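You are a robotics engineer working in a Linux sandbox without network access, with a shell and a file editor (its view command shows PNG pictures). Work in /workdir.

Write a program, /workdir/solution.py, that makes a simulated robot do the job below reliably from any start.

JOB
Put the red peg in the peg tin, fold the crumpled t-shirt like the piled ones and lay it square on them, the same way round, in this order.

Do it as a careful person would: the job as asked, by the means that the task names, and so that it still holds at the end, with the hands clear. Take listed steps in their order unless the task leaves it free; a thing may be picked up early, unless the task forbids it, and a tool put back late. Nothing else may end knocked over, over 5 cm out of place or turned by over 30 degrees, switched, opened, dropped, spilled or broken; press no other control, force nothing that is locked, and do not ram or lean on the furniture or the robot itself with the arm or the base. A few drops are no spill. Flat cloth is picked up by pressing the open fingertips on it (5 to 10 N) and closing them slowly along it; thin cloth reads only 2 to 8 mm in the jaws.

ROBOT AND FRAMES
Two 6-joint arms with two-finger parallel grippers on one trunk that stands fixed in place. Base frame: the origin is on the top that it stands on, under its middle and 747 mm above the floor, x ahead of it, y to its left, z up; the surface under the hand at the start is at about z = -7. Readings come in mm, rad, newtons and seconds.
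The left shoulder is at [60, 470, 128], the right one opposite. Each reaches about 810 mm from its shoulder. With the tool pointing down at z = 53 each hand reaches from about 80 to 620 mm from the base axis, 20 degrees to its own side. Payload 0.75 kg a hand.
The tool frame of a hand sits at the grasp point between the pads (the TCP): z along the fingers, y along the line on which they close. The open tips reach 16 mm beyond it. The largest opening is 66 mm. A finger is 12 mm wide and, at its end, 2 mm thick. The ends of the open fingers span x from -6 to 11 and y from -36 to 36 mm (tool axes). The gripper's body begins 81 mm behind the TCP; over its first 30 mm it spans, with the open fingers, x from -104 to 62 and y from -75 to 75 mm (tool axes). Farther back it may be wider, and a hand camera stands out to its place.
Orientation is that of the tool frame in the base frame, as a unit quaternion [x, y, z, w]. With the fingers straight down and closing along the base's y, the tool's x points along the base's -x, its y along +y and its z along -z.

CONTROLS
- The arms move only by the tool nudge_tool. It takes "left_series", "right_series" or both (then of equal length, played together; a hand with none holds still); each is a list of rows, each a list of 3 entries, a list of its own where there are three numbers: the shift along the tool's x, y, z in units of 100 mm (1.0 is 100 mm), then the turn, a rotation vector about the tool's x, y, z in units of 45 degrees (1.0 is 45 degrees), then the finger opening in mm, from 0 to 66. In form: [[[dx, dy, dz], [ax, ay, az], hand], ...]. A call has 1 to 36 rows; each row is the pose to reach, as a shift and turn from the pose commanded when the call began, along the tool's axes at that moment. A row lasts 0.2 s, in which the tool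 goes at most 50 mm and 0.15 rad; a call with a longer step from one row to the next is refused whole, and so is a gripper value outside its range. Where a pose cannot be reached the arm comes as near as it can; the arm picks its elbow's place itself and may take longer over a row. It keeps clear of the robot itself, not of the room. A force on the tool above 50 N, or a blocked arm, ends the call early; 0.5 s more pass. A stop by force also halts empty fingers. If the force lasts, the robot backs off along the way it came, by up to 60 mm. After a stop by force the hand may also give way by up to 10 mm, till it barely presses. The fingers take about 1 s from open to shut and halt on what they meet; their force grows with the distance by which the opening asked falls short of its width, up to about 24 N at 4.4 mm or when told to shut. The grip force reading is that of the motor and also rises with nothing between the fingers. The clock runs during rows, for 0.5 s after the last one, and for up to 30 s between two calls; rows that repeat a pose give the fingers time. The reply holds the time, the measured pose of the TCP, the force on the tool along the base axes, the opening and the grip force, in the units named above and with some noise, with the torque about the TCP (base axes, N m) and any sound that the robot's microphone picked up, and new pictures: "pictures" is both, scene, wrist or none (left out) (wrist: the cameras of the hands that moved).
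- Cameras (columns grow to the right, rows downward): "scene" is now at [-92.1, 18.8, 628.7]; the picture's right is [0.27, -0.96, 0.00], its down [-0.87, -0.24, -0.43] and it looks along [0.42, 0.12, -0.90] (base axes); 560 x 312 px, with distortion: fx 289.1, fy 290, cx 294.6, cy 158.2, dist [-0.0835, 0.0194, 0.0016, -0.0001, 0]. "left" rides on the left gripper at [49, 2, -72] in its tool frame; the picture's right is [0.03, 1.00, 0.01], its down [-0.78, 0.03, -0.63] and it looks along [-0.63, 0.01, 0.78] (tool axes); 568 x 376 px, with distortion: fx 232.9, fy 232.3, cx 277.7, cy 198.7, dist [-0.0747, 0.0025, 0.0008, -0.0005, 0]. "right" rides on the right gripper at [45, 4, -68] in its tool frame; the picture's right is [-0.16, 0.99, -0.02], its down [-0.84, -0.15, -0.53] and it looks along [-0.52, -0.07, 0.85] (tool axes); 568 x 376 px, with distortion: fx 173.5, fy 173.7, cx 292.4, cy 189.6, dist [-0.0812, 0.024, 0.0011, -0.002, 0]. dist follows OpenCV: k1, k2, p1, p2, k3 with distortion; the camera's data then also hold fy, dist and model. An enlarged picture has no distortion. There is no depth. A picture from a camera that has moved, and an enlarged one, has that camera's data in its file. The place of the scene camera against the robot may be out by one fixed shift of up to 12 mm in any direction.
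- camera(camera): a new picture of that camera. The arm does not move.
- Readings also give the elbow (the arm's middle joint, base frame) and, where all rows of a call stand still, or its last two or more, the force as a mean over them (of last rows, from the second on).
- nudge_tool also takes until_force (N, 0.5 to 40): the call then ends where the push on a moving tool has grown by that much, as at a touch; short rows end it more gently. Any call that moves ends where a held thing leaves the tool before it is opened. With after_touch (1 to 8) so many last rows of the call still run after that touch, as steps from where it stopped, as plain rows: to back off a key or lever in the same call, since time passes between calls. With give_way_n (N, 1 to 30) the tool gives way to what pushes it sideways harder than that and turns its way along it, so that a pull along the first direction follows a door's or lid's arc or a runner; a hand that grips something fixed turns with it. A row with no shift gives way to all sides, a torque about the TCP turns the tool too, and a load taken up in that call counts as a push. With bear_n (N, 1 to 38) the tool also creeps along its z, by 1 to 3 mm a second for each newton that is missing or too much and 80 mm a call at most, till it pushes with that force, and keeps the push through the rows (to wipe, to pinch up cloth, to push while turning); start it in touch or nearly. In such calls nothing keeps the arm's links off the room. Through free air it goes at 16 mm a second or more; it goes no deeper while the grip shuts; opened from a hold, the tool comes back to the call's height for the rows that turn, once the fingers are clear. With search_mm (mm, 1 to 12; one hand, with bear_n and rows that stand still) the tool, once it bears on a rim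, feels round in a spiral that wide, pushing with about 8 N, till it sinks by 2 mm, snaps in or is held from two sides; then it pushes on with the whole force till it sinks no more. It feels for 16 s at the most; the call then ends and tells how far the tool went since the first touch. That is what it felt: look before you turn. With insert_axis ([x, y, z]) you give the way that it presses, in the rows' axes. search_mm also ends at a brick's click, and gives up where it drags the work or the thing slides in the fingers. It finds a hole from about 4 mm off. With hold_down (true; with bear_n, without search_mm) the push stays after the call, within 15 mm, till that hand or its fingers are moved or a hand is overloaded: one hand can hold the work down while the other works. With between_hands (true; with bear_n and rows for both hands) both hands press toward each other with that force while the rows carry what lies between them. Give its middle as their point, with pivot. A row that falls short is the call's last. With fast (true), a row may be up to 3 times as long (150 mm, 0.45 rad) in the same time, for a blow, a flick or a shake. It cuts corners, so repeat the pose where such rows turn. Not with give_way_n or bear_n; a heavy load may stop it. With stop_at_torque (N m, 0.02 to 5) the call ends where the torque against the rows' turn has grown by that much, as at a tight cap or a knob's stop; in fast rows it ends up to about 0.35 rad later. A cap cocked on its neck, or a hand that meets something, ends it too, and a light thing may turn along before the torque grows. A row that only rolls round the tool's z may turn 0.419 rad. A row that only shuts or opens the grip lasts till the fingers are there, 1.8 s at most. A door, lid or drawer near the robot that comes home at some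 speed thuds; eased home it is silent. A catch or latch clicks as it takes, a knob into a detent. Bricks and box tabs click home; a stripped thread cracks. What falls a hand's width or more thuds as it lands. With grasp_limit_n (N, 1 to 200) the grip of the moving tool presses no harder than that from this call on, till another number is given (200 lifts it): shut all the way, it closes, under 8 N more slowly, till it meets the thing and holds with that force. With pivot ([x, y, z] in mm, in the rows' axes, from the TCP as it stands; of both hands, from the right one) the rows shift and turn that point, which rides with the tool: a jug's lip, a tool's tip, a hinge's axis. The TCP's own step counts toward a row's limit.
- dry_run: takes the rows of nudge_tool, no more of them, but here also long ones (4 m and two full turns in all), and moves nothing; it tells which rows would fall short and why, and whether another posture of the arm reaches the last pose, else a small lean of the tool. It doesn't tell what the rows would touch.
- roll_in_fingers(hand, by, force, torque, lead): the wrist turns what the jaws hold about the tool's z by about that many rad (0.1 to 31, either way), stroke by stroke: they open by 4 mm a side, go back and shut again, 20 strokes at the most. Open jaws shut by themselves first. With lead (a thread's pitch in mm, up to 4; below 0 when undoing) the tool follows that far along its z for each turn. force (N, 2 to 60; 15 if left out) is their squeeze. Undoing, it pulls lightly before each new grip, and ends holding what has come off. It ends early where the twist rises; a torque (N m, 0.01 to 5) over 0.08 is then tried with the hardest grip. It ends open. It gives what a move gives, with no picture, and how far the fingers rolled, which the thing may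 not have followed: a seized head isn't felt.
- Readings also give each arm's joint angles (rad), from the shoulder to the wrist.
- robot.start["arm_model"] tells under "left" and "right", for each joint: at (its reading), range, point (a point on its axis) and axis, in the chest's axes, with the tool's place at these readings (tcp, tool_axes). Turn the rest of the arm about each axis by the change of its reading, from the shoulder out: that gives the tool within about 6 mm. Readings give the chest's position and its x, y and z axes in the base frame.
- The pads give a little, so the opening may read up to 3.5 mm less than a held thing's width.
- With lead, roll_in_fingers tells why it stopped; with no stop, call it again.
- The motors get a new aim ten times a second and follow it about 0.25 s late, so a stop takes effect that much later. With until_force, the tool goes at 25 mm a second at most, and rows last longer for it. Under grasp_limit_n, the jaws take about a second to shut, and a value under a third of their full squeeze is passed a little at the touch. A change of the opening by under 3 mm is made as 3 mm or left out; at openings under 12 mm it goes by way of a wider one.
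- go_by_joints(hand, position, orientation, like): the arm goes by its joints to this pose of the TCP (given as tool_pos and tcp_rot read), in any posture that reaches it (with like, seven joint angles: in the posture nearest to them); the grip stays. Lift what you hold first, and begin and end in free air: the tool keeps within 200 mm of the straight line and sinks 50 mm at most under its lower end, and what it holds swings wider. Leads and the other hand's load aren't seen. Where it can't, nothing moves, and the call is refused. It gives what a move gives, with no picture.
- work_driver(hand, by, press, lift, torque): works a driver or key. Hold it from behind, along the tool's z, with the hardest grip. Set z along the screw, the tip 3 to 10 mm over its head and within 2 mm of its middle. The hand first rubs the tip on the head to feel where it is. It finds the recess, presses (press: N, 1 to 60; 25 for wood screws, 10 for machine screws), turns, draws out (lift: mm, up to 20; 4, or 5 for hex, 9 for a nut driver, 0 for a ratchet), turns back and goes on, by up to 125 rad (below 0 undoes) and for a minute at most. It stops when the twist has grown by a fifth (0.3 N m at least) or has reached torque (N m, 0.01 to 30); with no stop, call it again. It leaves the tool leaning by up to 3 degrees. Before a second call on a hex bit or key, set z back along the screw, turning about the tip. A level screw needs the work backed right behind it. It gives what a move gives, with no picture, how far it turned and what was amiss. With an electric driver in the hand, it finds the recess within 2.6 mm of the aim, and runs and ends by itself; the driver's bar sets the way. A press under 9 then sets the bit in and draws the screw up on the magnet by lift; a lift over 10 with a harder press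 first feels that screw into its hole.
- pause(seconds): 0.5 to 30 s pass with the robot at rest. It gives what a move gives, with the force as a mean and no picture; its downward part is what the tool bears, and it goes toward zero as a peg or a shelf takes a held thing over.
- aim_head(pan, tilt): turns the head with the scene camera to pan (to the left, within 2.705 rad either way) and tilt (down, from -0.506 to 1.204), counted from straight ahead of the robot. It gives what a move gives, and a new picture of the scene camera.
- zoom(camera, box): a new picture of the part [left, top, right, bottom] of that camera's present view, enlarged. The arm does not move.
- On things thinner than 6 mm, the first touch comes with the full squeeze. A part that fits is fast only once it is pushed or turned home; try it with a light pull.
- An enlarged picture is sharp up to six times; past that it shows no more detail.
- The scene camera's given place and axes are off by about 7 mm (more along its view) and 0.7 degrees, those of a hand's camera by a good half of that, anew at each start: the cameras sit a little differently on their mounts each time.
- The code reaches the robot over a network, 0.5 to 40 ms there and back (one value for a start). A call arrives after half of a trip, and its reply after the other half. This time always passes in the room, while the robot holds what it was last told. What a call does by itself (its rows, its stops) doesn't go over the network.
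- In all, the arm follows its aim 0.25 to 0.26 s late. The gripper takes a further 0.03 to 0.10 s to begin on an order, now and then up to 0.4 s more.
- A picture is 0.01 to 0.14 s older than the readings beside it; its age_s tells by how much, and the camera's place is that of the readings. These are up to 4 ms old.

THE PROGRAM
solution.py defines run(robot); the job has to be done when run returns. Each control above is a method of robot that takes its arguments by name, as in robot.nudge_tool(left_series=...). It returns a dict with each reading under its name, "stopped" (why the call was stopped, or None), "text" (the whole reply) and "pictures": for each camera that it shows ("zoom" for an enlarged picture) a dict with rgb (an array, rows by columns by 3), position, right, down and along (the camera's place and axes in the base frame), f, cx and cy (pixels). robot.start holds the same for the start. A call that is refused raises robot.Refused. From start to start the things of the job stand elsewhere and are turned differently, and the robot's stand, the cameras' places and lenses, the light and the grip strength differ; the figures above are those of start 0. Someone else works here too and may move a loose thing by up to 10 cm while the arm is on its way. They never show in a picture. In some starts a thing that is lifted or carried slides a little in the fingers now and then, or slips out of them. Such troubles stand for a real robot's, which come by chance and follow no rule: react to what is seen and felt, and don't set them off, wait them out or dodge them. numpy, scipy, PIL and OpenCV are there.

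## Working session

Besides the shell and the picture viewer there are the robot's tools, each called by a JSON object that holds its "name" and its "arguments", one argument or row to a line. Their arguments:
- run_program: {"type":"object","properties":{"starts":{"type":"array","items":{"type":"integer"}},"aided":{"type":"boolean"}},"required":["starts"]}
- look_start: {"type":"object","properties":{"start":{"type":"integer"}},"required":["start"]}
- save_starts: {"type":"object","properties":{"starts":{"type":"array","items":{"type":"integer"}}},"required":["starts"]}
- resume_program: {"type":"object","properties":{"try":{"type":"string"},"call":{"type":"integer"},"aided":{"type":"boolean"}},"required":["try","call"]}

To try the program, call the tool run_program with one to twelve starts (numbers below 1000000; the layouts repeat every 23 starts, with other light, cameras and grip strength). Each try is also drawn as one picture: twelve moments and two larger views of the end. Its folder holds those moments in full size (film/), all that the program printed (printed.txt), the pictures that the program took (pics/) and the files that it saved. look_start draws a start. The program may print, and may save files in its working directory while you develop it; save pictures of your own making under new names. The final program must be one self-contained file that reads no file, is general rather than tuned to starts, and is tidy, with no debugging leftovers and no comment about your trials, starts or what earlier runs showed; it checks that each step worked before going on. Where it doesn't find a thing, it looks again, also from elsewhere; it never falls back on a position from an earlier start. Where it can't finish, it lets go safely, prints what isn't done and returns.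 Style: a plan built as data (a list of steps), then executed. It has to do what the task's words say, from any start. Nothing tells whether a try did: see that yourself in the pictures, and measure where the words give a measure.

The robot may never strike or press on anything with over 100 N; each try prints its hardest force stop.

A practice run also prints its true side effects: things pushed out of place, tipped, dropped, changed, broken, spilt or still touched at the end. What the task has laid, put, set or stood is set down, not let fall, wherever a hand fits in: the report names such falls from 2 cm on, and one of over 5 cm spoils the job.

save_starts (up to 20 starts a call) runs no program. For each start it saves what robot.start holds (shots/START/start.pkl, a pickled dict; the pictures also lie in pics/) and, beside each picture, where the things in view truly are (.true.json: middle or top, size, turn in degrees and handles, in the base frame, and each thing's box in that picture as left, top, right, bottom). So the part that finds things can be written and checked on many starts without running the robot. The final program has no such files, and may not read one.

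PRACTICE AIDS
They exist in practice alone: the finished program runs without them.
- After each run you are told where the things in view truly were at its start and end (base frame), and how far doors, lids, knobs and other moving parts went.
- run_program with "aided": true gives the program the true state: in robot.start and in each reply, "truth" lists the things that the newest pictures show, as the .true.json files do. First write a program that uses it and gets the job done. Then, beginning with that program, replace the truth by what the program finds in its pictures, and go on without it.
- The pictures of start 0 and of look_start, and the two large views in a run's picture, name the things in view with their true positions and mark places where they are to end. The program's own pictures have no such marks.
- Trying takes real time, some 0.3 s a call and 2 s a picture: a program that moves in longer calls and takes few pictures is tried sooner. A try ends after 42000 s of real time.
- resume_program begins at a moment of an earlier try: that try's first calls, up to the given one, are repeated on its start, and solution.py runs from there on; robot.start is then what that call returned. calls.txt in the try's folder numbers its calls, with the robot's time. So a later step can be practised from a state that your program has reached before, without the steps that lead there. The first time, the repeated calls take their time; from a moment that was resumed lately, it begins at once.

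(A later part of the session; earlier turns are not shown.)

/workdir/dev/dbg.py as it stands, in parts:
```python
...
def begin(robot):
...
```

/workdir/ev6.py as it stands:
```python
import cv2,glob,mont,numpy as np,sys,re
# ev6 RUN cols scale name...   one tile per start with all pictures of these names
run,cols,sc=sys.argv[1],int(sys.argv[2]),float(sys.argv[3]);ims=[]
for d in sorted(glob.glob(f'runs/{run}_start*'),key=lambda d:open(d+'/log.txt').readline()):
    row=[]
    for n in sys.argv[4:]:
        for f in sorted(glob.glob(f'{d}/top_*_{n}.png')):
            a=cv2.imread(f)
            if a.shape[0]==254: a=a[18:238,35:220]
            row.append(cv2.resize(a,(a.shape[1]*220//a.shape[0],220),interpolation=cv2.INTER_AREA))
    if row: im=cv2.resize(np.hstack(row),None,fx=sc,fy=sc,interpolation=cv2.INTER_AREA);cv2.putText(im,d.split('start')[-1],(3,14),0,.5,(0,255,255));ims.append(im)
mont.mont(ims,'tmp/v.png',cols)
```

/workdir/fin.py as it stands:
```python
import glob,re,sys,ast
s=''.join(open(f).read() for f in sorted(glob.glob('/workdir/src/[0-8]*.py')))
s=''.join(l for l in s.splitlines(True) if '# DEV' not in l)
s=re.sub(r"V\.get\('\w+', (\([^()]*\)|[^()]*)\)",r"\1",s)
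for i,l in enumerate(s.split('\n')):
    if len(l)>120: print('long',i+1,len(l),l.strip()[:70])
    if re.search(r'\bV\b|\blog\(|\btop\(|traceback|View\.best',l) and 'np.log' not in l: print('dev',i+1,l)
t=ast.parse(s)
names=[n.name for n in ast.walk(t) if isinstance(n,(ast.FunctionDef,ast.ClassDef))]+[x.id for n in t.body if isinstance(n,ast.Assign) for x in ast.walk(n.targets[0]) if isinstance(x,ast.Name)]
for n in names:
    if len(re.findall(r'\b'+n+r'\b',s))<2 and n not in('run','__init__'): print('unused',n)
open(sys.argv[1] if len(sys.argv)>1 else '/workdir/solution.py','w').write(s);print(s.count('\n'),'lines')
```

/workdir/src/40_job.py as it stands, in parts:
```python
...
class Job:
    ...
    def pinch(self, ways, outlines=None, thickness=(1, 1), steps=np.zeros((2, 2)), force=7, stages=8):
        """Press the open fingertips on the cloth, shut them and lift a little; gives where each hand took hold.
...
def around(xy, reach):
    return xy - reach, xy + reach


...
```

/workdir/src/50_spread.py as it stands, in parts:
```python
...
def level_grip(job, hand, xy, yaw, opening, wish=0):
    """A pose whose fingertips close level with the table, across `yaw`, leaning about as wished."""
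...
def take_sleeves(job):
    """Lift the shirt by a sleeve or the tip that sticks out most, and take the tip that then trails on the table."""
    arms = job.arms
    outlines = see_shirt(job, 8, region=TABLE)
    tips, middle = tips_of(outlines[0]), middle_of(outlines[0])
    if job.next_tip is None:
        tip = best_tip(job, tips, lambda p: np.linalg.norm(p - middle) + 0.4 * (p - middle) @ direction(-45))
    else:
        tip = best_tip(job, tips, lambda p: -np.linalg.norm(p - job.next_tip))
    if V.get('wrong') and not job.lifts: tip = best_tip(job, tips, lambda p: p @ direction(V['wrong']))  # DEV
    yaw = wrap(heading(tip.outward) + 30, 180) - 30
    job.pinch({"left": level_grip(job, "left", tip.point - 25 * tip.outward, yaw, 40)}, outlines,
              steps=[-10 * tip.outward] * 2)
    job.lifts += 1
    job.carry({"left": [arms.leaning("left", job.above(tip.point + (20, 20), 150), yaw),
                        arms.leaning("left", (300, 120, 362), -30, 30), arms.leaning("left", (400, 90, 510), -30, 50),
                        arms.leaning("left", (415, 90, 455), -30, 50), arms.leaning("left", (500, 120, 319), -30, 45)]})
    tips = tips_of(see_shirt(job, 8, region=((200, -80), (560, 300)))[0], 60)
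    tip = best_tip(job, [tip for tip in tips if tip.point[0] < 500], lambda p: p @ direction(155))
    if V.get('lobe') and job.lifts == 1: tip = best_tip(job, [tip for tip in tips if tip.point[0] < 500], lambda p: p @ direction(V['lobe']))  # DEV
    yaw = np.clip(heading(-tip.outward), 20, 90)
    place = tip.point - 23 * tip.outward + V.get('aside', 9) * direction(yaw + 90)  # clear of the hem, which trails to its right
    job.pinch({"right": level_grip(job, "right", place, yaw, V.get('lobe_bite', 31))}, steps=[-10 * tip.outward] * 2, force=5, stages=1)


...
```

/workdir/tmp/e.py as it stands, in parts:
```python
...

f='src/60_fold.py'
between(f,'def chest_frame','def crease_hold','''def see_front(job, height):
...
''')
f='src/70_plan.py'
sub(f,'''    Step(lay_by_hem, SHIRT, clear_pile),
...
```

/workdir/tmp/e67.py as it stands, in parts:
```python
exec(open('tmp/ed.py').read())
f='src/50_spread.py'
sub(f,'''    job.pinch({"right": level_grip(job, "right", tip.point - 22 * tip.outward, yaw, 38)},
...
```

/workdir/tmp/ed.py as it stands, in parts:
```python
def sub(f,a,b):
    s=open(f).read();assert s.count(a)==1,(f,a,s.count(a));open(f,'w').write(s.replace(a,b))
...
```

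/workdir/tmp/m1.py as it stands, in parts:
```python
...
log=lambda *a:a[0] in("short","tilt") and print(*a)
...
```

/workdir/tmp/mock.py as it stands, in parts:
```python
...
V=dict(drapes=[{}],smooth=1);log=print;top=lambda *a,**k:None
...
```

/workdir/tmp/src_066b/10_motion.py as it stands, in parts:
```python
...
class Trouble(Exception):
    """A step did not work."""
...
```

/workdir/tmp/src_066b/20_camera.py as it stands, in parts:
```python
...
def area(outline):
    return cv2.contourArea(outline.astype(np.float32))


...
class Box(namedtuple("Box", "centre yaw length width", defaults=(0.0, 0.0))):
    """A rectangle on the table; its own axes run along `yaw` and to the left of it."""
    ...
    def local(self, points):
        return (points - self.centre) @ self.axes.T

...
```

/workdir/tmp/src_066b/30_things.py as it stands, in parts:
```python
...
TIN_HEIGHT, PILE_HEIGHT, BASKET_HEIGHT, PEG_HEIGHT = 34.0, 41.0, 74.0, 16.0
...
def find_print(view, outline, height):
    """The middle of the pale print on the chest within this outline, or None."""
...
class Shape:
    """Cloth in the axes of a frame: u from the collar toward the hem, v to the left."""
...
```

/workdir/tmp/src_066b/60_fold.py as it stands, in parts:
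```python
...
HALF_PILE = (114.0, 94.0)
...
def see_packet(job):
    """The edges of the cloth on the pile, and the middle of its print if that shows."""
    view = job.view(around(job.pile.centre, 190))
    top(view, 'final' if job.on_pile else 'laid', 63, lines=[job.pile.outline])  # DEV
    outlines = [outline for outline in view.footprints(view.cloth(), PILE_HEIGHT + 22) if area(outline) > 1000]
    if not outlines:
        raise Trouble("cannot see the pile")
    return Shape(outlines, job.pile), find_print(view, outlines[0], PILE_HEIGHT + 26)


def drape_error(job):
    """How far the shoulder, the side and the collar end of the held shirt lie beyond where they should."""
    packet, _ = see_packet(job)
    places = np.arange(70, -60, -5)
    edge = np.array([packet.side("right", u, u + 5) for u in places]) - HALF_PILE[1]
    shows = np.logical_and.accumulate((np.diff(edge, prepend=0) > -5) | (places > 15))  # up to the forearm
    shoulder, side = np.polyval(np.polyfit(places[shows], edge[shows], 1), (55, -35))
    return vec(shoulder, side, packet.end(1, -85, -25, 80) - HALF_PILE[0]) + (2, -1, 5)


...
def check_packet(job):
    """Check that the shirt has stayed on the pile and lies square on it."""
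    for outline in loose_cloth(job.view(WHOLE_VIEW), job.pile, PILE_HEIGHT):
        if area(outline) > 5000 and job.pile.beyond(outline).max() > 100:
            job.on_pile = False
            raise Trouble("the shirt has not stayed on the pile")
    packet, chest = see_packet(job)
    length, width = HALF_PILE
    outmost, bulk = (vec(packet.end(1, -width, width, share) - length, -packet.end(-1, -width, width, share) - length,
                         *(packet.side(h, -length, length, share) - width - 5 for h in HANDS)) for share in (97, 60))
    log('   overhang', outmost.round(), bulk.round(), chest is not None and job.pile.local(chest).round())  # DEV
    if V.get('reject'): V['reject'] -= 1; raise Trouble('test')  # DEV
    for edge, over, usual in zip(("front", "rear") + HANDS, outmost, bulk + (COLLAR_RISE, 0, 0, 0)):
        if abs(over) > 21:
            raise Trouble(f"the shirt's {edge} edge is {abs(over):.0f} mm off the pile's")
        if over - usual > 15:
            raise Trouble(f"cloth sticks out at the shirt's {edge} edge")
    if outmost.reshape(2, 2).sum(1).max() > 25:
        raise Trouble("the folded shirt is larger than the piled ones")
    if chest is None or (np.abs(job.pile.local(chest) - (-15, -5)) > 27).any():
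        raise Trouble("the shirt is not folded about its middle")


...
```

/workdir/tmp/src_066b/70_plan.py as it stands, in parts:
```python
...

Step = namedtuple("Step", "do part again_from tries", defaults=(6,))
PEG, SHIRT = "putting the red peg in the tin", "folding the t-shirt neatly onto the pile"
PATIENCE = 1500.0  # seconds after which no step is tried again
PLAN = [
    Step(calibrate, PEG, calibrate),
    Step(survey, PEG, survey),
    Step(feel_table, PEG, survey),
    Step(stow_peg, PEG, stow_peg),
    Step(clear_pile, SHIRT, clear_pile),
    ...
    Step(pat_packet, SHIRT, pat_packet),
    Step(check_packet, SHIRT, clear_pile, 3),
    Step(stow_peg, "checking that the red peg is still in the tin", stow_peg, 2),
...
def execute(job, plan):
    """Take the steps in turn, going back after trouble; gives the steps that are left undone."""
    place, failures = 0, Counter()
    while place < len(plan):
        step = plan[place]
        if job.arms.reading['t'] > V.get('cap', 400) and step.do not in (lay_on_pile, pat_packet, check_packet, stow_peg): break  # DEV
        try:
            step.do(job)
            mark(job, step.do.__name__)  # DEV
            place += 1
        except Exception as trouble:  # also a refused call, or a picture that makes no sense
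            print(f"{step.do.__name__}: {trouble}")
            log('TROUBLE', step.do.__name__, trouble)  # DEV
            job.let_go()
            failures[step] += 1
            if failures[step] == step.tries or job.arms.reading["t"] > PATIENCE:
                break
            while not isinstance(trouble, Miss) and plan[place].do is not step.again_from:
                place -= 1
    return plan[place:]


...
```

View /workdir/tmp/v.png

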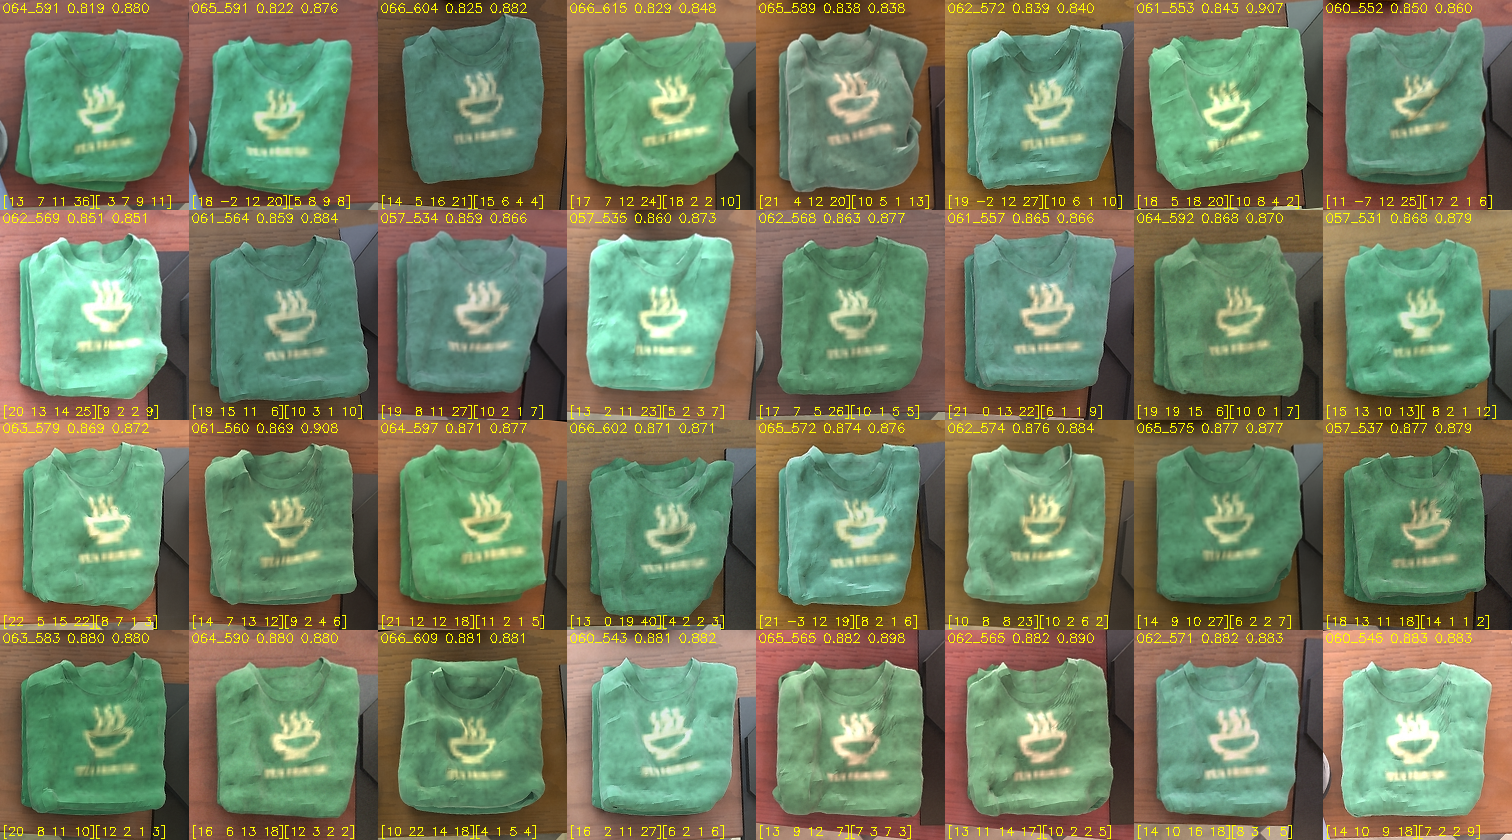

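```bash
cd /workdir && cat > tmp/e68.py <<'EOF'
exec(open('tmp/ed.py').read())
f='src/60_fold.py'
sub(f,'''    return Shape(outlines, job.pile), find_print(view, outlines[0], PILE_HEIGHT + 26)
''','''    return outlines, find_print(view, outlines[0], PILE_HEIGHT + 26)
''')
sub(f,'"""The edges of the cloth on the pile, and','"""The outlines of the cloth on the pile, and')
sub(f,'''    packet, _ = see_packet(job)
''','''    packet = Shape(see_packet(job)[0], job.pile)
''')
sub(f,'''    packet, chest = see_packet(job)
    length, width = HALF_PILE
''','''    outlines, chest = see_packet(job)
    packet, box, (length, width) = Shape(outlines, job.pile), Box.around(outlines[0]), HALF_PILE
''')
sub(f,'''    if chest is None or (np.abs(job.pile.local(chest)''','''    cuts = [(bulk[end] + length + bulk[side] + width + 5 - (packet.points @ (u, v)).max()) / np.sqrt(2)
            for end, u in ((0, 1), (1, -1)) for side, v in ((2, 1), (3, -1))]
    log('   square', np.round(cuts), area(outlines[0]) / box.length / box.width)  # DEV
    if max(cuts) > 32 or area(outlines[0]) < 0.855 * box.length * box.width:
        raise Trouble("the folded shirt is not square")
    if chest is None or (np.abs(job.pile.local(chest)''')
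f='src/70_plan.py'
sub(f,'''Step = namedtuple("Step", "do part again_from tries", defaults=(6,))
''','''# After trouble a step is taken again from `again_from`, up to `tries` times and until `patience` seconds have passed.
Step = namedtuple("Step", "do part again_from tries patience", defaults=(8, 2200.0))
''')
sub(f,'''PATIENCE = 1500.0  # seconds after which no step is tried again
''','')
sub(f,'Step(check_packet, SHIRT, clear_pile, 3),','Step(check_packet, SHIRT, clear_pile, 3, 1200.0),')
sub(f,'> PATIENCE:','> step.patience:')
f='src/50_spread.py'
sub(f,'''  # clear of the hem, which trails to its right
    job.pinch({"right": level_grip(job, "right", place, yaw, V.get('lobe_bite', 31))}, steps=''','''  # clear of the hem, which trails to its right
    job.pinch({"right": level_grip(job, "right", place, yaw, V.get('lobe_bite', 31))}, steps=''')
EOF
python3 tmp/e68.py; sed -i 's/see_packet=lambda j:(Shape(\[dense(Box(vec(0,0),0,228,2\*V.get(.w.,76)).outline)\],Box(vec(0,0),0)),vec(-15,0))/see_packet=lambda j:([dense(j.pile._replace(length=228,width=2*V.get("w",76)).outline)],vec(-15,0))/' tmp/mock.py; grep -n see_packet= tmp/mock.py; python3 fin.py tmp/try.py; python3 tmp/m1.py $(seq 0 22) | grep -v 'tilt \|^short\|still lies\|^[0-9.]*$' | head -50; grep -n "see_packet" ev*.py tmp/sq.py
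cat > dev/f8.py <<'EOF'
def run(robot):
    V.update(cap=200);log(V)
    J=begin(robot)
    k=[s.do for s in PLAN].index(open_hem)
    execute(J,[s._replace(tries=1) if s.do is open_hem else s for s in PLAN[:k+1]])
EOF
sh mk.sh f8
```

```text
40:    see_packet=lambda j:([dense(j.pile._replace(length=228,width=2*V.get("w",76)).outline)],vec(-15,0))
1325 lines
##### 0 (array([  36., -235.]), -3.0)
##### 1 (array([   8., -235.]), -5.0)
##### 2 (array([ 103., -227.]), 1.0)
##### 3 (array([  20., -204.]), -3.0)
##### 4 (array([  35., -241.]), -1.0)
##### 5 (array([  39., -248.]), 6.0)
##### 6 (array([   0., -190.]), 0)
##### 7 (array([  19., -199.]), -3.0)
##### 8 (array([  67., -242.]), 3.0)
##### 9 (array([  57., -188.]), 0.0)
##### 10 (array([  51., -199.]), -3.0)
##### 11 (array([  54., -195.]), -6.0)
##### 12 (array([  32., -235.]), -7.0)
  ! ['lay_on_pile:190', 'drape:152'] left [  90. -294.  219.] str 0.971 roll 1.30 bend 0.30 spin 0.91 trunk 107 step 0.12
##### 13 (array([ -18., -229.]), -1.0)
##### 14 (array([  94., -218.]), -2.0)
##### 15 (array([  54., -225.]), 1.0)
##### 16 (array([  29., -180.]), -7.0)
##### 17 (array([  56., -254.]), -1.0)
  ! ['lay_on_pile:190', 'drape:154'] left [ 139. -197.  108.] str 0.971 roll 1.64 bend 0.40 spin 0.77 trunk 132 step 0.35
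##### 18 (array([  61., -244.]), 2.0)
##### 19 (array([   0., -231.]), 4.0)
##### 20 (array([  39., -232.]), -5.0)
##### 21 (array([  12., -225.]), 8.0)
##### 22 (array([  67., -216.]), 6.0)
```

{"name": "run_program", "arguments": {
  "starts": [544,579,607,542,543,546,547,548,550,551,577,582],
  "aided": true
}}

```text
start 544: the program ran to its end; ended at 107 s after 81 calls; force stops 0; side effects: none; picture: runs/068_start544/film.png
truly, at the start (base frame, mm): red peg middle [279.0, 18.0, 7.0], turned 104.0 degrees; peg tin top [349.0, -167.0, 3.0], turned -108.0 degrees; green t-shirt middle [159.0, 192.0, 24.0], its own corners (two of the hem, then the upper outer ends) [[177.0, 184.0, 0.0], [146.0, 243.0, 0.0], [127.0, 281.0, 4.0], [221.0, 114.0, 0.0]], the middle of its top edge [166.0, 306.0, 0.0], 24% lying open; peg tin middle [349.0, -167.0, 16.0], turned -108.0 degrees; blue peg middle [376.0, -151.0, 11.0], turned -108.0 degrees; folded green t-shirt middle [54.0, -225.0, 30.0], turned -89.0 degrees; folded green t-shirt middle [64.0, -222.0, 9.0], turned -92.0 degrees; washing basket middle [461.0, 556.0, 37.0], turned -3.0 degrees
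truly, at the end (base frame, mm): red peg middle [340.0, -181.0, 11.0], turned 71.0 degrees; peg tin top [349.0, -167.0, 3.0], turned -108.0 degrees; green t-shirt middle [271.0, 101.0, 7.0], its own corners (two of the hem, then the upper outer ends) [[416.0, 277.0, 0.0], [492.0, -9.0, 8.0], [211.0, -148.0, 14.0], [170.0, 310.0, 1.0]], the middle of its top edge [178.0, 66.0, 0.0], 69% lying open; washing basket middle [461.0, 556.0, 37.0], turned -3.0 degrees; peg tin middle [349.0, -167.0, 16.0], turned -108.0 degrees; blue peg middle [379.0, -151.0, 11.0], turned -102.0 degrees; folded green t-shirt middle [54.0, -225.0, 30.0], turned -89.0 degrees; folded green t-shirt middle [64.0, -222.0, 9.0], turned -92.0 degrees

start 579: the program ran to its end; ended at 121 s after 84 calls; force stops 0; side effects: none; picture: runs/068_start579/film.png
truly, at the start (base frame, mm): red peg middle [286.0, 109.0, 3.0], turned 86.0 degrees; peg tin top [311.0, -159.0, -1.0], turned -94.0 degrees; green t-shirt middle [151.0, 206.0, 20.0], its own corners (two of the hem, then the upper outer ends) [[170.0, 207.0, -4.0], [116.0, 246.0, -4.0], [82.0, 271.0, 0.0], [240.0, 164.0, -4.0]], the middle of its top edge [105.0, 311.0, -4.0], 24% lying open; blue peg middle [332.0, -136.0, 8.0], turned -94.0 degrees; peg tin middle [311.0, -159.0, 13.0], turned -94.0 degrees; folded green t-shirt middle [35.0, -241.0, 26.0], turned -91.0 degrees; folded green t-shirt middle [45.0, -239.0, 5.0], turned -93.0 degrees; washing basket middle [414.0, 529.0, 30.0], turned 35.0 degrees
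truly, at the end (base frame, mm): red peg middle [303.0, -172.0, 7.0], turned 103.0 degrees; peg tin top [310.0, -159.0, -1.0], turned -94.0 degrees; green t-shirt middle [263.0, 130.0, 2.0], its own corners (two of the hem, then the upper outer ends) [[447.0, 304.0, 6.0], [480.0, 14.0, 3.0], [181.0, -107.0, -1.0], [167.0, 324.0, 1.0]], the middle of its top edge [194.0, 95.0, -4.0], 77% lying open; washing basket middle [414.0, 529.0, 30.0], turned 35.0 degrees; peg tin middle [310.0, -159.0, 13.0], turned -94.0 degrees; blue peg middle [333.0, -136.0, 8.0], turned -89.0 degrees; folded green t-shirt middle [35.0, -241.0, 26.0], turned -91.0 degrees; folded green t-shirt middle [45.0, -239.0, 5.0], turned -93.0 degrees

start 607: the program ran to its end; ended at 112 s after 80 calls; force stops 0; side effects: none; picture: runs/068_start607/film.png
truly, at the start (base frame, mm): red peg middle [252.0, 42.0, 6.0], turned -20.0 degrees; peg tin top [318.0, -135.0, 3.0], turned -61.0 degrees; green t-shirt middle [198.0, 171.0, 24.0], its own corners (two of the hem, then the upper outer ends) [[216.0, 168.0, 0.0], [170.0, 217.0, 0.0], [141.0, 247.0, 4.0], [279.0, 114.0, -1.0]], the middle of its top edge [171.0, 283.0, 0.0], 24% lying open; blue peg middle [322.0, -102.0, 10.0], turned -61.0 degrees; peg tin middle [318.0, -135.0, 16.0], turned -61.0 degrees; folded green t-shirt middle [57.0, -188.0, 30.0], turned -90.0 degrees; folded green t-shirt middle [67.0, -184.0, 9.0], turned -92.0 degrees
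truly, at the end (base frame, mm): red peg middle [322.0, -152.0, 10.0], turned 119.0 degrees; peg tin top [321.0, -133.0, 3.0], turned -61.0 degrees; green t-shirt middle [282.0, 153.0, 6.0], its own corners (two of the hem, then the upper outer ends) [[443.0, 334.0, 0.0], [509.0, 43.0, 10.0], [216.0, -96.0, 11.0], [197.0, 361.0, 0.0]], the middle of its top edge [165.0, 113.0, 0.0], 77% lying open; washing basket middle [497.0, 622.0, 32.0], turned 2.0 degrees; peg tin middle [321.0, -133.0, 16.0], turned -61.0 degrees; folded green t-shirt middle [57.0, -188.0, 30.0], turned -90.0 degrees; blue peg middle [327.0, -99.0, 10.0], turned -56.0 degrees; folded green t-shirt middle [67.0, -184.0, 9.0], turned -92.0 degrees

start 542: the program ran to its end; ended at 116 s after 80 calls; force stops 0; side effects: none; picture: runs/068_start542/film.png
truly, at the start (base frame, mm): red peg middle [318.0, -11.0, 6.0], turned -63.0 degrees; peg tin top [234.0, -275.0, 3.0], turned -106.0 degrees; green t-shirt middle [171.0, 163.0, 24.0], its own corners (two of the hem, then the upper outer ends) [[190.0, 162.0, 0.0], [142.0, 208.0, 0.0], [111.0, 237.0, 4.0], [254.0, 110.0, -1.0]], the middle of its top edge [140.0, 274.0, 0.0], 24% lying open; blue peg middle [259.0, -255.0, 11.0], turned -106.0 degrees; peg tin middle [234.0, -275.0, 17.0], turned -106.0 degrees; folded green t-shirt middle [-18.0, -229.0, 29.0], turned -91.0 degrees; folded green t-shirt middle [-5.0, -222.0, 8.0], turned -93.0 degrees; washing basket middle [459.0, 440.0, 32.0], turned -22.0 degrees
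truly, at the end (base frame, mm): red peg middle [230.0, -281.0, 11.0], turned -107.0 degrees; peg tin top [235.0, -276.0, 3.0], turned -106.0 degrees; green t-shirt middle [280.0, 89.0, 5.0], its own corners (two of the hem, then the upper outer ends) [[455.0, 260.0, 0.0], [497.0, -30.0, 0.0], [194.0, -139.0, -1.0], [182.0, 292.0, -1.0]], the middle of its top edge [250.0, 71.0, 3.0], 74% lying open; washing basket middle [459.0, 440.0, 32.0], turned -22.0 degrees; peg tin middle [235.0, -276.0, 17.0], turned -106.0 degrees; blue peg middle [263.0, -256.0, 11.0], turned -102.0 degrees; folded green t-shirt middle [-18.0, -229.0, 29.0], turned -91.0 degrees; folded green t-shirt middle [-5.0, -222.0, 8.0], turned -93.0 degrees

start 543: the program ran to its end; ended at 111 s after 80 calls; force stops 0; side effects: none; picture: runs/068_start543/film.png
truly, at the start (base frame, mm): red peg middle [355.0, -21.0, 3.0], turned -76.0 degrees; peg tin top [333.0, -197.0, 0.0], turned -96.0 degrees; green t-shirt middle [205.0, 146.0, 21.0], its own corners (two of the hem, then the upper outer ends) [[220.0, 135.0, -3.0], [204.0, 199.0, -3.0], [193.0, 240.0, 1.0], [248.0, 57.0, -4.0]], the middle of its top edge [237.0, 256.0, -3.0], 24% lying open; blue peg middle [353.0, -174.0, 8.0], turned -96.0 degrees; peg tin middle [333.0, -197.0, 14.0], turned -96.0 degrees; folded green t-shirt middle [94.0, -218.0, 27.0], turned -92.0 degrees; folded green t-shirt middle [104.0, -218.0, 5.0], turned -95.0 degrees
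truly, at the end (base frame, mm): red peg middle [325.0, -209.0, 8.0], turned -103.0 degrees; peg tin top [332.0, -202.0, 0.0], turned -101.0 degrees; green t-shirt middle [263.0, 126.0, 1.0], its own corners (two of the hem, then the upper outer ends) [[442.0, 288.0, -2.0], [477.0, -7.0, 6.0], [176.0, -120.0, 0.0], [170.0, 343.0, -4.0]], the middle of its top edge [237.0, 114.0, -3.0], 75% lying open; washing basket middle [448.0, 605.0, 33.0], turned 10.0 degrees; peg tin middle [332.0, -202.0, 14.0], turned -101.0 degrees; blue peg middle [361.0, -181.0, 8.0], turned -103.0 degrees; folded green t-shirt middle [94.0, -218.0, 27.0], turned -92.0 degrees; folded green t-shirt middle [104.0, -218.0, 5.0], turned -95.0 degrees

start 546: the program ran to its end; ended at 120 s after 81 calls; force stops 0; side effects: none; picture: runs/068_start546/film.png
truly, at the start (base frame, mm): red peg middle [302.0, 114.0, 5.0], turned -155.0 degrees; peg tin top [338.0, -138.0, 1.0], turned -73.0 degrees; green t-shirt middle [176.0, 220.0, 23.0], its own corners (two of the hem, then the upper outer ends) [[191.0, 209.0, -2.0], [174.0, 273.0, -1.0], [162.0, 314.0, 3.0], [220.0, 132.0, -2.0]], the middle of its top edge [206.0, 331.0, -1.0], 24% lying open; blue peg middle [348.0, -107.0, 10.0], turned -73.0 degrees; peg tin middle [338.0, -138.0, 16.0], turned -73.0 degrees; washing basket middle [491.0, 604.0, 33.0], turned -3.0 degrees; folded green t-shirt middle [56.0, -254.0, 28.0], turned -91.0 degrees; folded green t-shirt middle [66.0, -251.0, 7.0], turned -93.0 degrees
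truly, at the end (base frame, mm): red peg middle [342.0, -148.0, 10.0], turned -74.0 degrees; peg tin top [338.0, -138.0, 1.0], turned -73.0 degrees; green t-shirt middle [256.0, 132.0, 4.0], its own corners (two of the hem, then the upper outer ends) [[442.0, 272.0, 1.0], [434.0, -17.0, 2.0], [199.0, -100.0, -2.0], [167.0, 367.0, -2.0]], the middle of its top edge [260.0, 147.0, 0.0], 69% lying open; washing basket middle [491.0, 604.0, 33.0], turned -3.0 degrees; folded green t-shirt middle [56.0, -254.0, 28.0], turned -91.0 degrees; folded green t-shirt middle [66.0, -251.0, 7.0], turned -93.0 degrees; peg tin middle [338.0, -138.0, 16.0], turned -73.0 degrees; blue peg middle [348.0, -107.0, 10.0], turned -73.0 degrees

start 547: the program ran to its end; ended at 112 s after 81 calls; force stops 0; side effects: none; picture: runs/068_start547/film.png
truly, at the start (base frame, mm): red peg middle [118.0, 27.0, -1.0], turned 6.0 degrees; peg tin top [384.0, -84.0, -5.0], turned -76.0 degrees; green t-shirt middle [117.0, 213.0, 16.0], its own corners (two of the hem, then the upper outer ends) [[133.0, 203.0, -8.0], [111.0, 266.0, -8.0], [97.0, 306.0, -4.0], [167.0, 128.0, -9.0]], the middle of its top edge [140.0, 326.0, -8.0], 24% lying open; blue peg middle [396.0, -55.0, 3.0], turned -76.0 degrees; peg tin middle [384.0, -84.0, 9.0], turned -76.0 degrees; washing basket middle [455.0, 585.0, 26.0], turned -23.0 degrees; folded green t-shirt middle [61.0, -244.0, 22.0], turned -88.0 degrees; folded green t-shirt middle [71.0, -240.0, 1.0], turned -91.0 degrees
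truly, at the end (base frame, mm): red peg middle [386.0, -102.0, 3.0], turned 103.0 degrees; peg tin top [384.0, -83.0, -5.0], turned -76.0 degrees; green t-shirt middle [272.0, 169.0, -1.0], its own corners (two of the hem, then the upper outer ends) [[420.0, 329.0, -3.0], [493.0, 53.0, 1.0], [217.0, -41.0, -8.0], [187.0, 377.0, -9.0]], the middle of its top edge [168.0, 128.0, -8.0], 72% lying open; washing basket middle [455.0, 585.0, 26.0], turned -23.0 degrees; folded green t-shirt middle [61.0, -244.0, 22.0], turned -88.0 degrees; folded green t-shirt middle [71.0, -240.0, 1.0], turned -91.0 degrees; peg tin middle [384.0, -83.0, 9.0], turned -76.0 degrees; blue peg middle [400.0, -49.0, 3.0], turned -81.0 degrees

start 548: the program ran to its end; ended at 111 s after 80 calls; force stops 0; side effects: none; picture: runs/068_start548/film.png
truly, at the start (base frame, mm): red peg middle [251.0, -32.0, 2.0], turned 99.0 degrees; peg tin top [304.0, -222.0, -2.0], turned -101.0 degrees; green t-shirt middle [50.0, 159.0, 19.0], its own corners (two of the hem, then the upper outer ends) [[69.0, 156.0, -5.0], [24.0, 206.0, -5.0], [-5.0, 236.0, -1.0], [130.0, 101.0, -6.0]], the middle of its top edge [26.0, 272.0, -5.0], 24% lying open; blue peg middle [328.0, -200.0, 6.0], turned -101.0 degrees; peg tin middle [304.0, -222.0, 12.0], turned -101.0 degrees; folded green t-shirt middle [0.0, -231.0, 25.0], turned -86.0 degrees; folded green t-shirt middle [10.0, -226.0, 4.0], turned -89.0 degrees
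truly, at the end (base frame, mm): red peg middle [297.0, -231.0, 6.0], turned 83.0 degrees; peg tin top [304.0, -222.0, -2.0], turned -101.0 degrees; green t-shirt middle [250.0, 63.0, 2.0], its own corners (two of the hem, then the upper outer ends) [[432.0, 212.0, -3.0], [430.0, -80.0, 1.0], [173.0, -145.0, -4.0], [168.0, 305.0, -5.0]], the middle of its top edge [253.0, 77.0, -3.0], 67% lying open; washing basket middle [348.0, 521.0, 29.0], turned -3.0 degrees; peg tin middle [304.0, -222.0, 12.0], turned -101.0 degrees; blue peg middle [330.0, -200.0, 6.0], turned -98.0 degrees; folded green t-shirt middle [0.0, -231.0, 25.0], turned -86.0 degrees; folded green t-shirt middle [10.0, -226.0, 4.0], turned -89.0 degrees

start 550: the program ran to its end; ended at 106 s after 81 calls; force stops 0; side effects: none; picture: runs/068_start550/film.png
truly, at the start (base frame, mm): red peg middle [114.0, -77.0, 2.0], turned -22.0 degrees; peg tin top [322.0, -197.0, -2.0], turned -95.0 degrees; green t-shirt middle [169.0, 140.0, 20.0], its own corners (two of the hem, then the upper outer ends) [[188.0, 140.0, -4.0], [136.0, 182.0, -4.0], [103.0, 209.0, 0.0], [256.0, 93.0, -5.0]], the middle of its top edge [129.0, 248.0, -4.0], 24% lying open; blue peg middle [342.0, -172.0, 6.0], turned -95.0 degrees; peg tin middle [322.0, -197.0, 12.0], turned -95.0 degrees; folded green t-shirt middle [12.0, -225.0, 26.0], turned -82.0 degrees; folded green t-shirt middle [24.0, -217.0, 5.0], turned -85.0 degrees; washing basket middle [365.0, 543.0, 30.0], turned 35.0 degrees
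truly, at the end (base frame, mm): red peg middle [319.0, -217.0, 6.0], turned 82.0 degrees; peg tin top [324.0, -199.0, -2.0], turned -95.0 degrees; green t-shirt middle [266.0, 66.0, 0.0], its own corners (two of the hem, then the upper outer ends) [[434.0, 249.0, -4.0], [493.0, -47.0, -4.0], [188.0, -183.0, 1.0], [177.0, 279.0, -4.0]], the middle of its top edge [216.0, 31.0, -4.0], 75% lying open; washing basket middle [365.0, 543.0, 30.0], turned 35.0 degrees; peg tin middle [324.0, -199.0, 12.0], turned -95.0 degrees; blue peg middle [346.0, -173.0, 6.0], turned -95.0 degrees; folded green t-shirt middle [12.0, -225.0, 26.0], turned -82.0 degrees; folded green t-shirt middle [24.0, -217.0, 5.0], turned -85.0 degrees

start 551: the program ran to its end; ended at 114 s after 82 calls; force stops 0; side effects: none; picture: runs/068_start551/film.png
truly, at the start (base frame, mm): red peg middle [296.0, 19.0, 6.0], turned 117.0 degrees; peg tin top [325.0, -211.0, 1.0], turned -71.0 degrees; green t-shirt middle [224.0, 184.0, 23.0], its own corners (two of the hem, then the upper outer ends) [[242.0, 179.0, -1.0], [203.0, 233.0, -1.0], [177.0, 267.0, 3.0], [296.0, 118.0, -2.0]], the middle of its top edge [212.0, 299.0, -1.0], 24% lying open; blue peg middle [334.0, -181.0, 10.0], turned -71.0 degrees; peg tin middle [325.0, -211.0, 14.0], turned -71.0 degrees; folded green t-shirt middle [67.0, -216.0, 29.0], turned -84.0 degrees; folded green t-shirt middle [79.0, -209.0, 7.0], turned -86.0 degrees
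truly, at the end (base frame, mm): red peg middle [324.0, -224.0, 10.0], turned 112.0 degrees; peg tin top [325.0, -211.0, 1.0], turned -71.0 degrees; green t-shirt middle [265.0, 114.0, 4.0], its own corners (two of the hem, then the upper outer ends) [[440.0, 281.0, -1.0], [474.0, -23.0, 7.0], [251.0, -106.0, 14.0], [174.0, 320.0, 4.0]], the middle of its top edge [219.0, 94.0, -1.0], 70% lying open; washing basket middle [423.0, 569.0, 31.0], turned 5.0 degrees; peg tin middle [325.0, -211.0, 14.0], turned -71.0 degrees; blue peg middle [333.0, -182.0, 10.0], turned -71.0 degrees; folded green t-shirt middle [67.0, -216.0, 29.0], turned -84.0 degrees; folded green t-shirt middle [79.0, -209.0, 7.0], turned -86.0 degrees

start 577: the program ran to its end; ended at 113 s after 81 calls; force stops 0; side effects: none; picture: runs/068_start577/film.png
truly, at the start (base frame, mm): red peg middle [186.0, 58.0, 6.0], turned -177.0 degrees; peg tin top [360.0, -199.0, 2.0], turned -96.0 degrees; green t-shirt middle [171.0, 227.0, 24.0], its own corners (two of the hem, then the upper outer ends) [[190.0, 226.0, -1.0], [140.0, 270.0, -1.0], [108.0, 298.0, 3.0], [256.0, 177.0, -1.0]], the middle of its top edge [136.0, 336.0, -1.0], 24% lying open; blue peg middle [380.0, -175.0, 10.0], turned -96.0 degrees; peg tin middle [360.0, -199.0, 14.0], turned -96.0 degrees; folded green t-shirt middle [103.0, -227.0, 29.0], turned -89.0 degrees; folded green t-shirt middle [113.0, -227.0, 8.0], turned -92.0 degrees
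truly, at the end (base frame, mm): red peg middle [348.0, -213.0, 10.0], turned -96.0 degrees; peg tin top [358.0, -202.0, 2.0], turned -98.0 degrees; green t-shirt middle [274.0, 136.0, 8.0], its own corners (two of the hem, then the upper outer ends) [[451.0, 298.0, 4.0], [474.0, 5.0, 9.0], [174.0, -89.0, 8.0], [180.0, 358.0, -1.0]], the middle of its top edge [243.0, 128.0, 9.0], 70% lying open; washing basket middle [375.0, 636.0, 34.0], turned 4.0 degrees; peg tin middle [358.0, -202.0, 14.0], turned -98.0 degrees; blue peg middle [372.0, -178.0, 10.0], turned -85.0 degrees; folded green t-shirt middle [103.0, -227.0, 29.0], turned -89.0 degrees; folded green t-shirt middle [113.0, -227.0, 8.0], turned -92.0 degrees

start 582: the program ran to its end; ended at 107 s after 80 calls; force stops 0; side effects: none; picture: runs/068_start582/film.png
truly, at the start (base frame, mm): red peg middle [196.0, 18.0, 5.0], turned -34.0 degrees; peg tin top [268.0, -249.0, 1.0], turned -118.0 degrees; green t-shirt middle [102.0, 216.0, 23.0], its own corners (two of the hem, then the upper outer ends) [[120.0, 216.0, -1.0], [69.0, 259.0, -1.0], [37.0, 286.0, 3.0], [188.0, 169.0, -2.0]], the middle of its top edge [63.0, 325.0, -1.0], 24% lying open; blue peg middle [297.0, -235.0, 9.0], turned -118.0 degrees; peg tin middle [268.0, -249.0, 14.0], turned -118.0 degrees; folded green t-shirt middle [19.0, -199.0, 29.0], turned -93.0 degrees; folded green t-shirt middle [29.0, -195.0, 8.0], turned -96.0 degrees
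truly, at the end (base frame, mm): red peg middle [249.0, -248.0, 9.0], turned 61.0 degrees; peg tin top [263.0, -248.0, 1.0], turned -119.0 degrees; green t-shirt middle [264.0, 95.0, 3.0], its own corners (two of the hem, then the upper outer ends) [[441.0, 269.0, -1.0], [489.0, -28.0, 6.0], [171.0, -152.0, 1.0], [178.0, 283.0, 22.0]], the middle of its top edge [227.0, 75.0, -1.0], 75% lying open; peg tin middle [263.0, -248.0, 14.0], turned -119.0 degrees; blue peg middle [294.0, -235.0, 9.0], turned -117.0 degrees; washing basket middle [483.0, 600.0, 35.0], turned -4.0 degrees; folded green t-shirt middle [19.0, -199.0, 29.0], turned -93.0 degrees; folded green t-shirt middle [29.0, -195.0, 8.0], turned -96.0 degrees
```

```bash
cd /workdir; for d in runs/068_*; do echo $d $(grep -h "bite\|TROUBLE\|^hem" $d/log.txt | cut -c1-70 | tr '\n' '|'); done; python3 ev6.py 068 6 1.0 open_hem
```

```text
runs/068_start542 bite 3 {'left': 2.9}| bite 3 {'right': 3.8}|hem [481.5 261.5] [520.5 -40. ] 304 111643.875|
runs/068_start543 bite 3 {'left': 3.9}| bite 3 {'right': 3.5}|hem [469.5 299. ] [493.5 -10. ] 310 113745.375|
runs/068_start544 bite 3 {'left': 2.4}| bite 3 {'right': 4.3}|hem [450.2 287.4] [505.9 -15.1] 308 106990.875|
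runs/068_start546 bite 3 {'left': 2.5}| bite 3 {'right': 4.5}|hem [465. 279.5] [456. -22.] 302 104409.0|
runs/068_start547 bite 3 {'left': 2.4}| bite 3 {'right': 3.9}|hem [464.4 344.6] [508.6 51.8] 296 109164.375|
runs/068_start548 bite 3 {'left': 3.3}| bite 3 {'right': 3.4}|hem [450. 213.5] [451.5 -89.5] 303 100125.0|
runs/068_start550 bite 3 {'left': 3.1}| bite 3 {'right': 4.2}|hem [463.5 251. ] [504. -55.] 309 114880.5|
runs/068_start551 bite 3 {'left': 2.4}| bite 3 {'right': 3.6}|hem [462.9 285.6] [491.4 -22.6] 309 106582.5|
runs/068_start577 bite 3 {'left': 2.4}| bite 3 {'right': 2.6}|hem [483. 297.5] [504. -2.5] 301 109636.875|
runs/068_start579 bite 3 {'left': 3.6}| bite 3 {'right': 1.8}|hem [461.7 303.6] [506.9 -3.7] 311 116652.375|
runs/068_start582 bite 3 {'left': 3.8}| bite 3 {'right': 3.1}|hem [471. 272.] [511.5 -32.5] 307 112821.75|
runs/068_start607 bite 3 {'left': 2.3}| bite 3 {'right': 2.3}|hem [481.5 332. ] [522. 35.] 300 115936.875|
```

View /workdir/tmp/v.png

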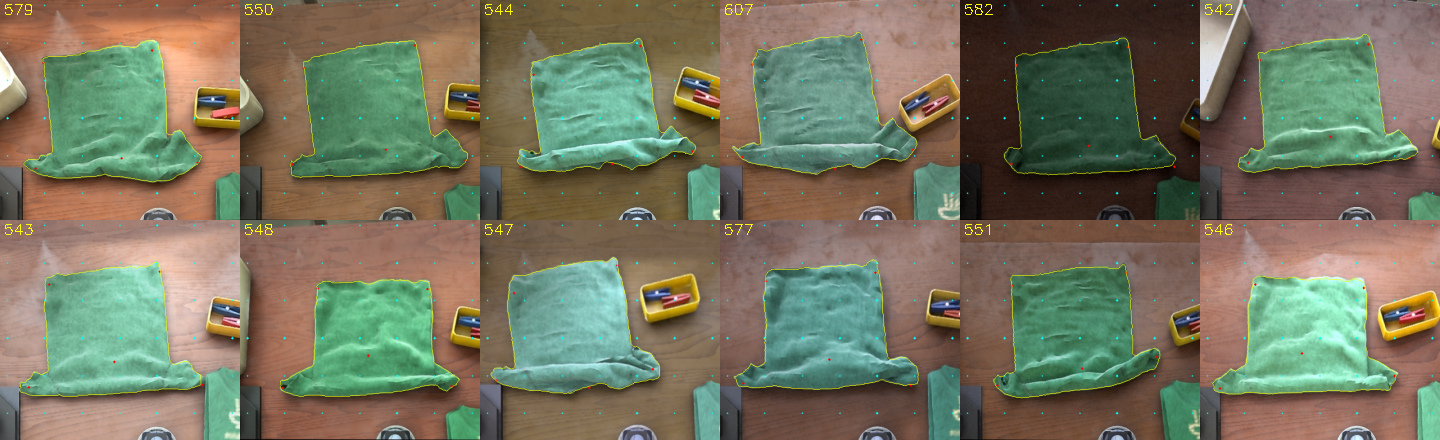

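```bash
cd /workdir && python3 fin.py && cp solution.py tmp/final_069.py && cp -r src tmp/src_069; grep -n "place = tip" -A2 solution.py
```

```text
1325 lines
929:    place = tip.point - 23 * tip.outward + 9 * direction(yaw + 90)  # clear of the hem, which trails to its right
930-    job.pinch({"right": level_grip(job, "right", place, yaw, 31)}, steps=[-10 * tip.outward] * 2, force=5, stages=1)
931-
```

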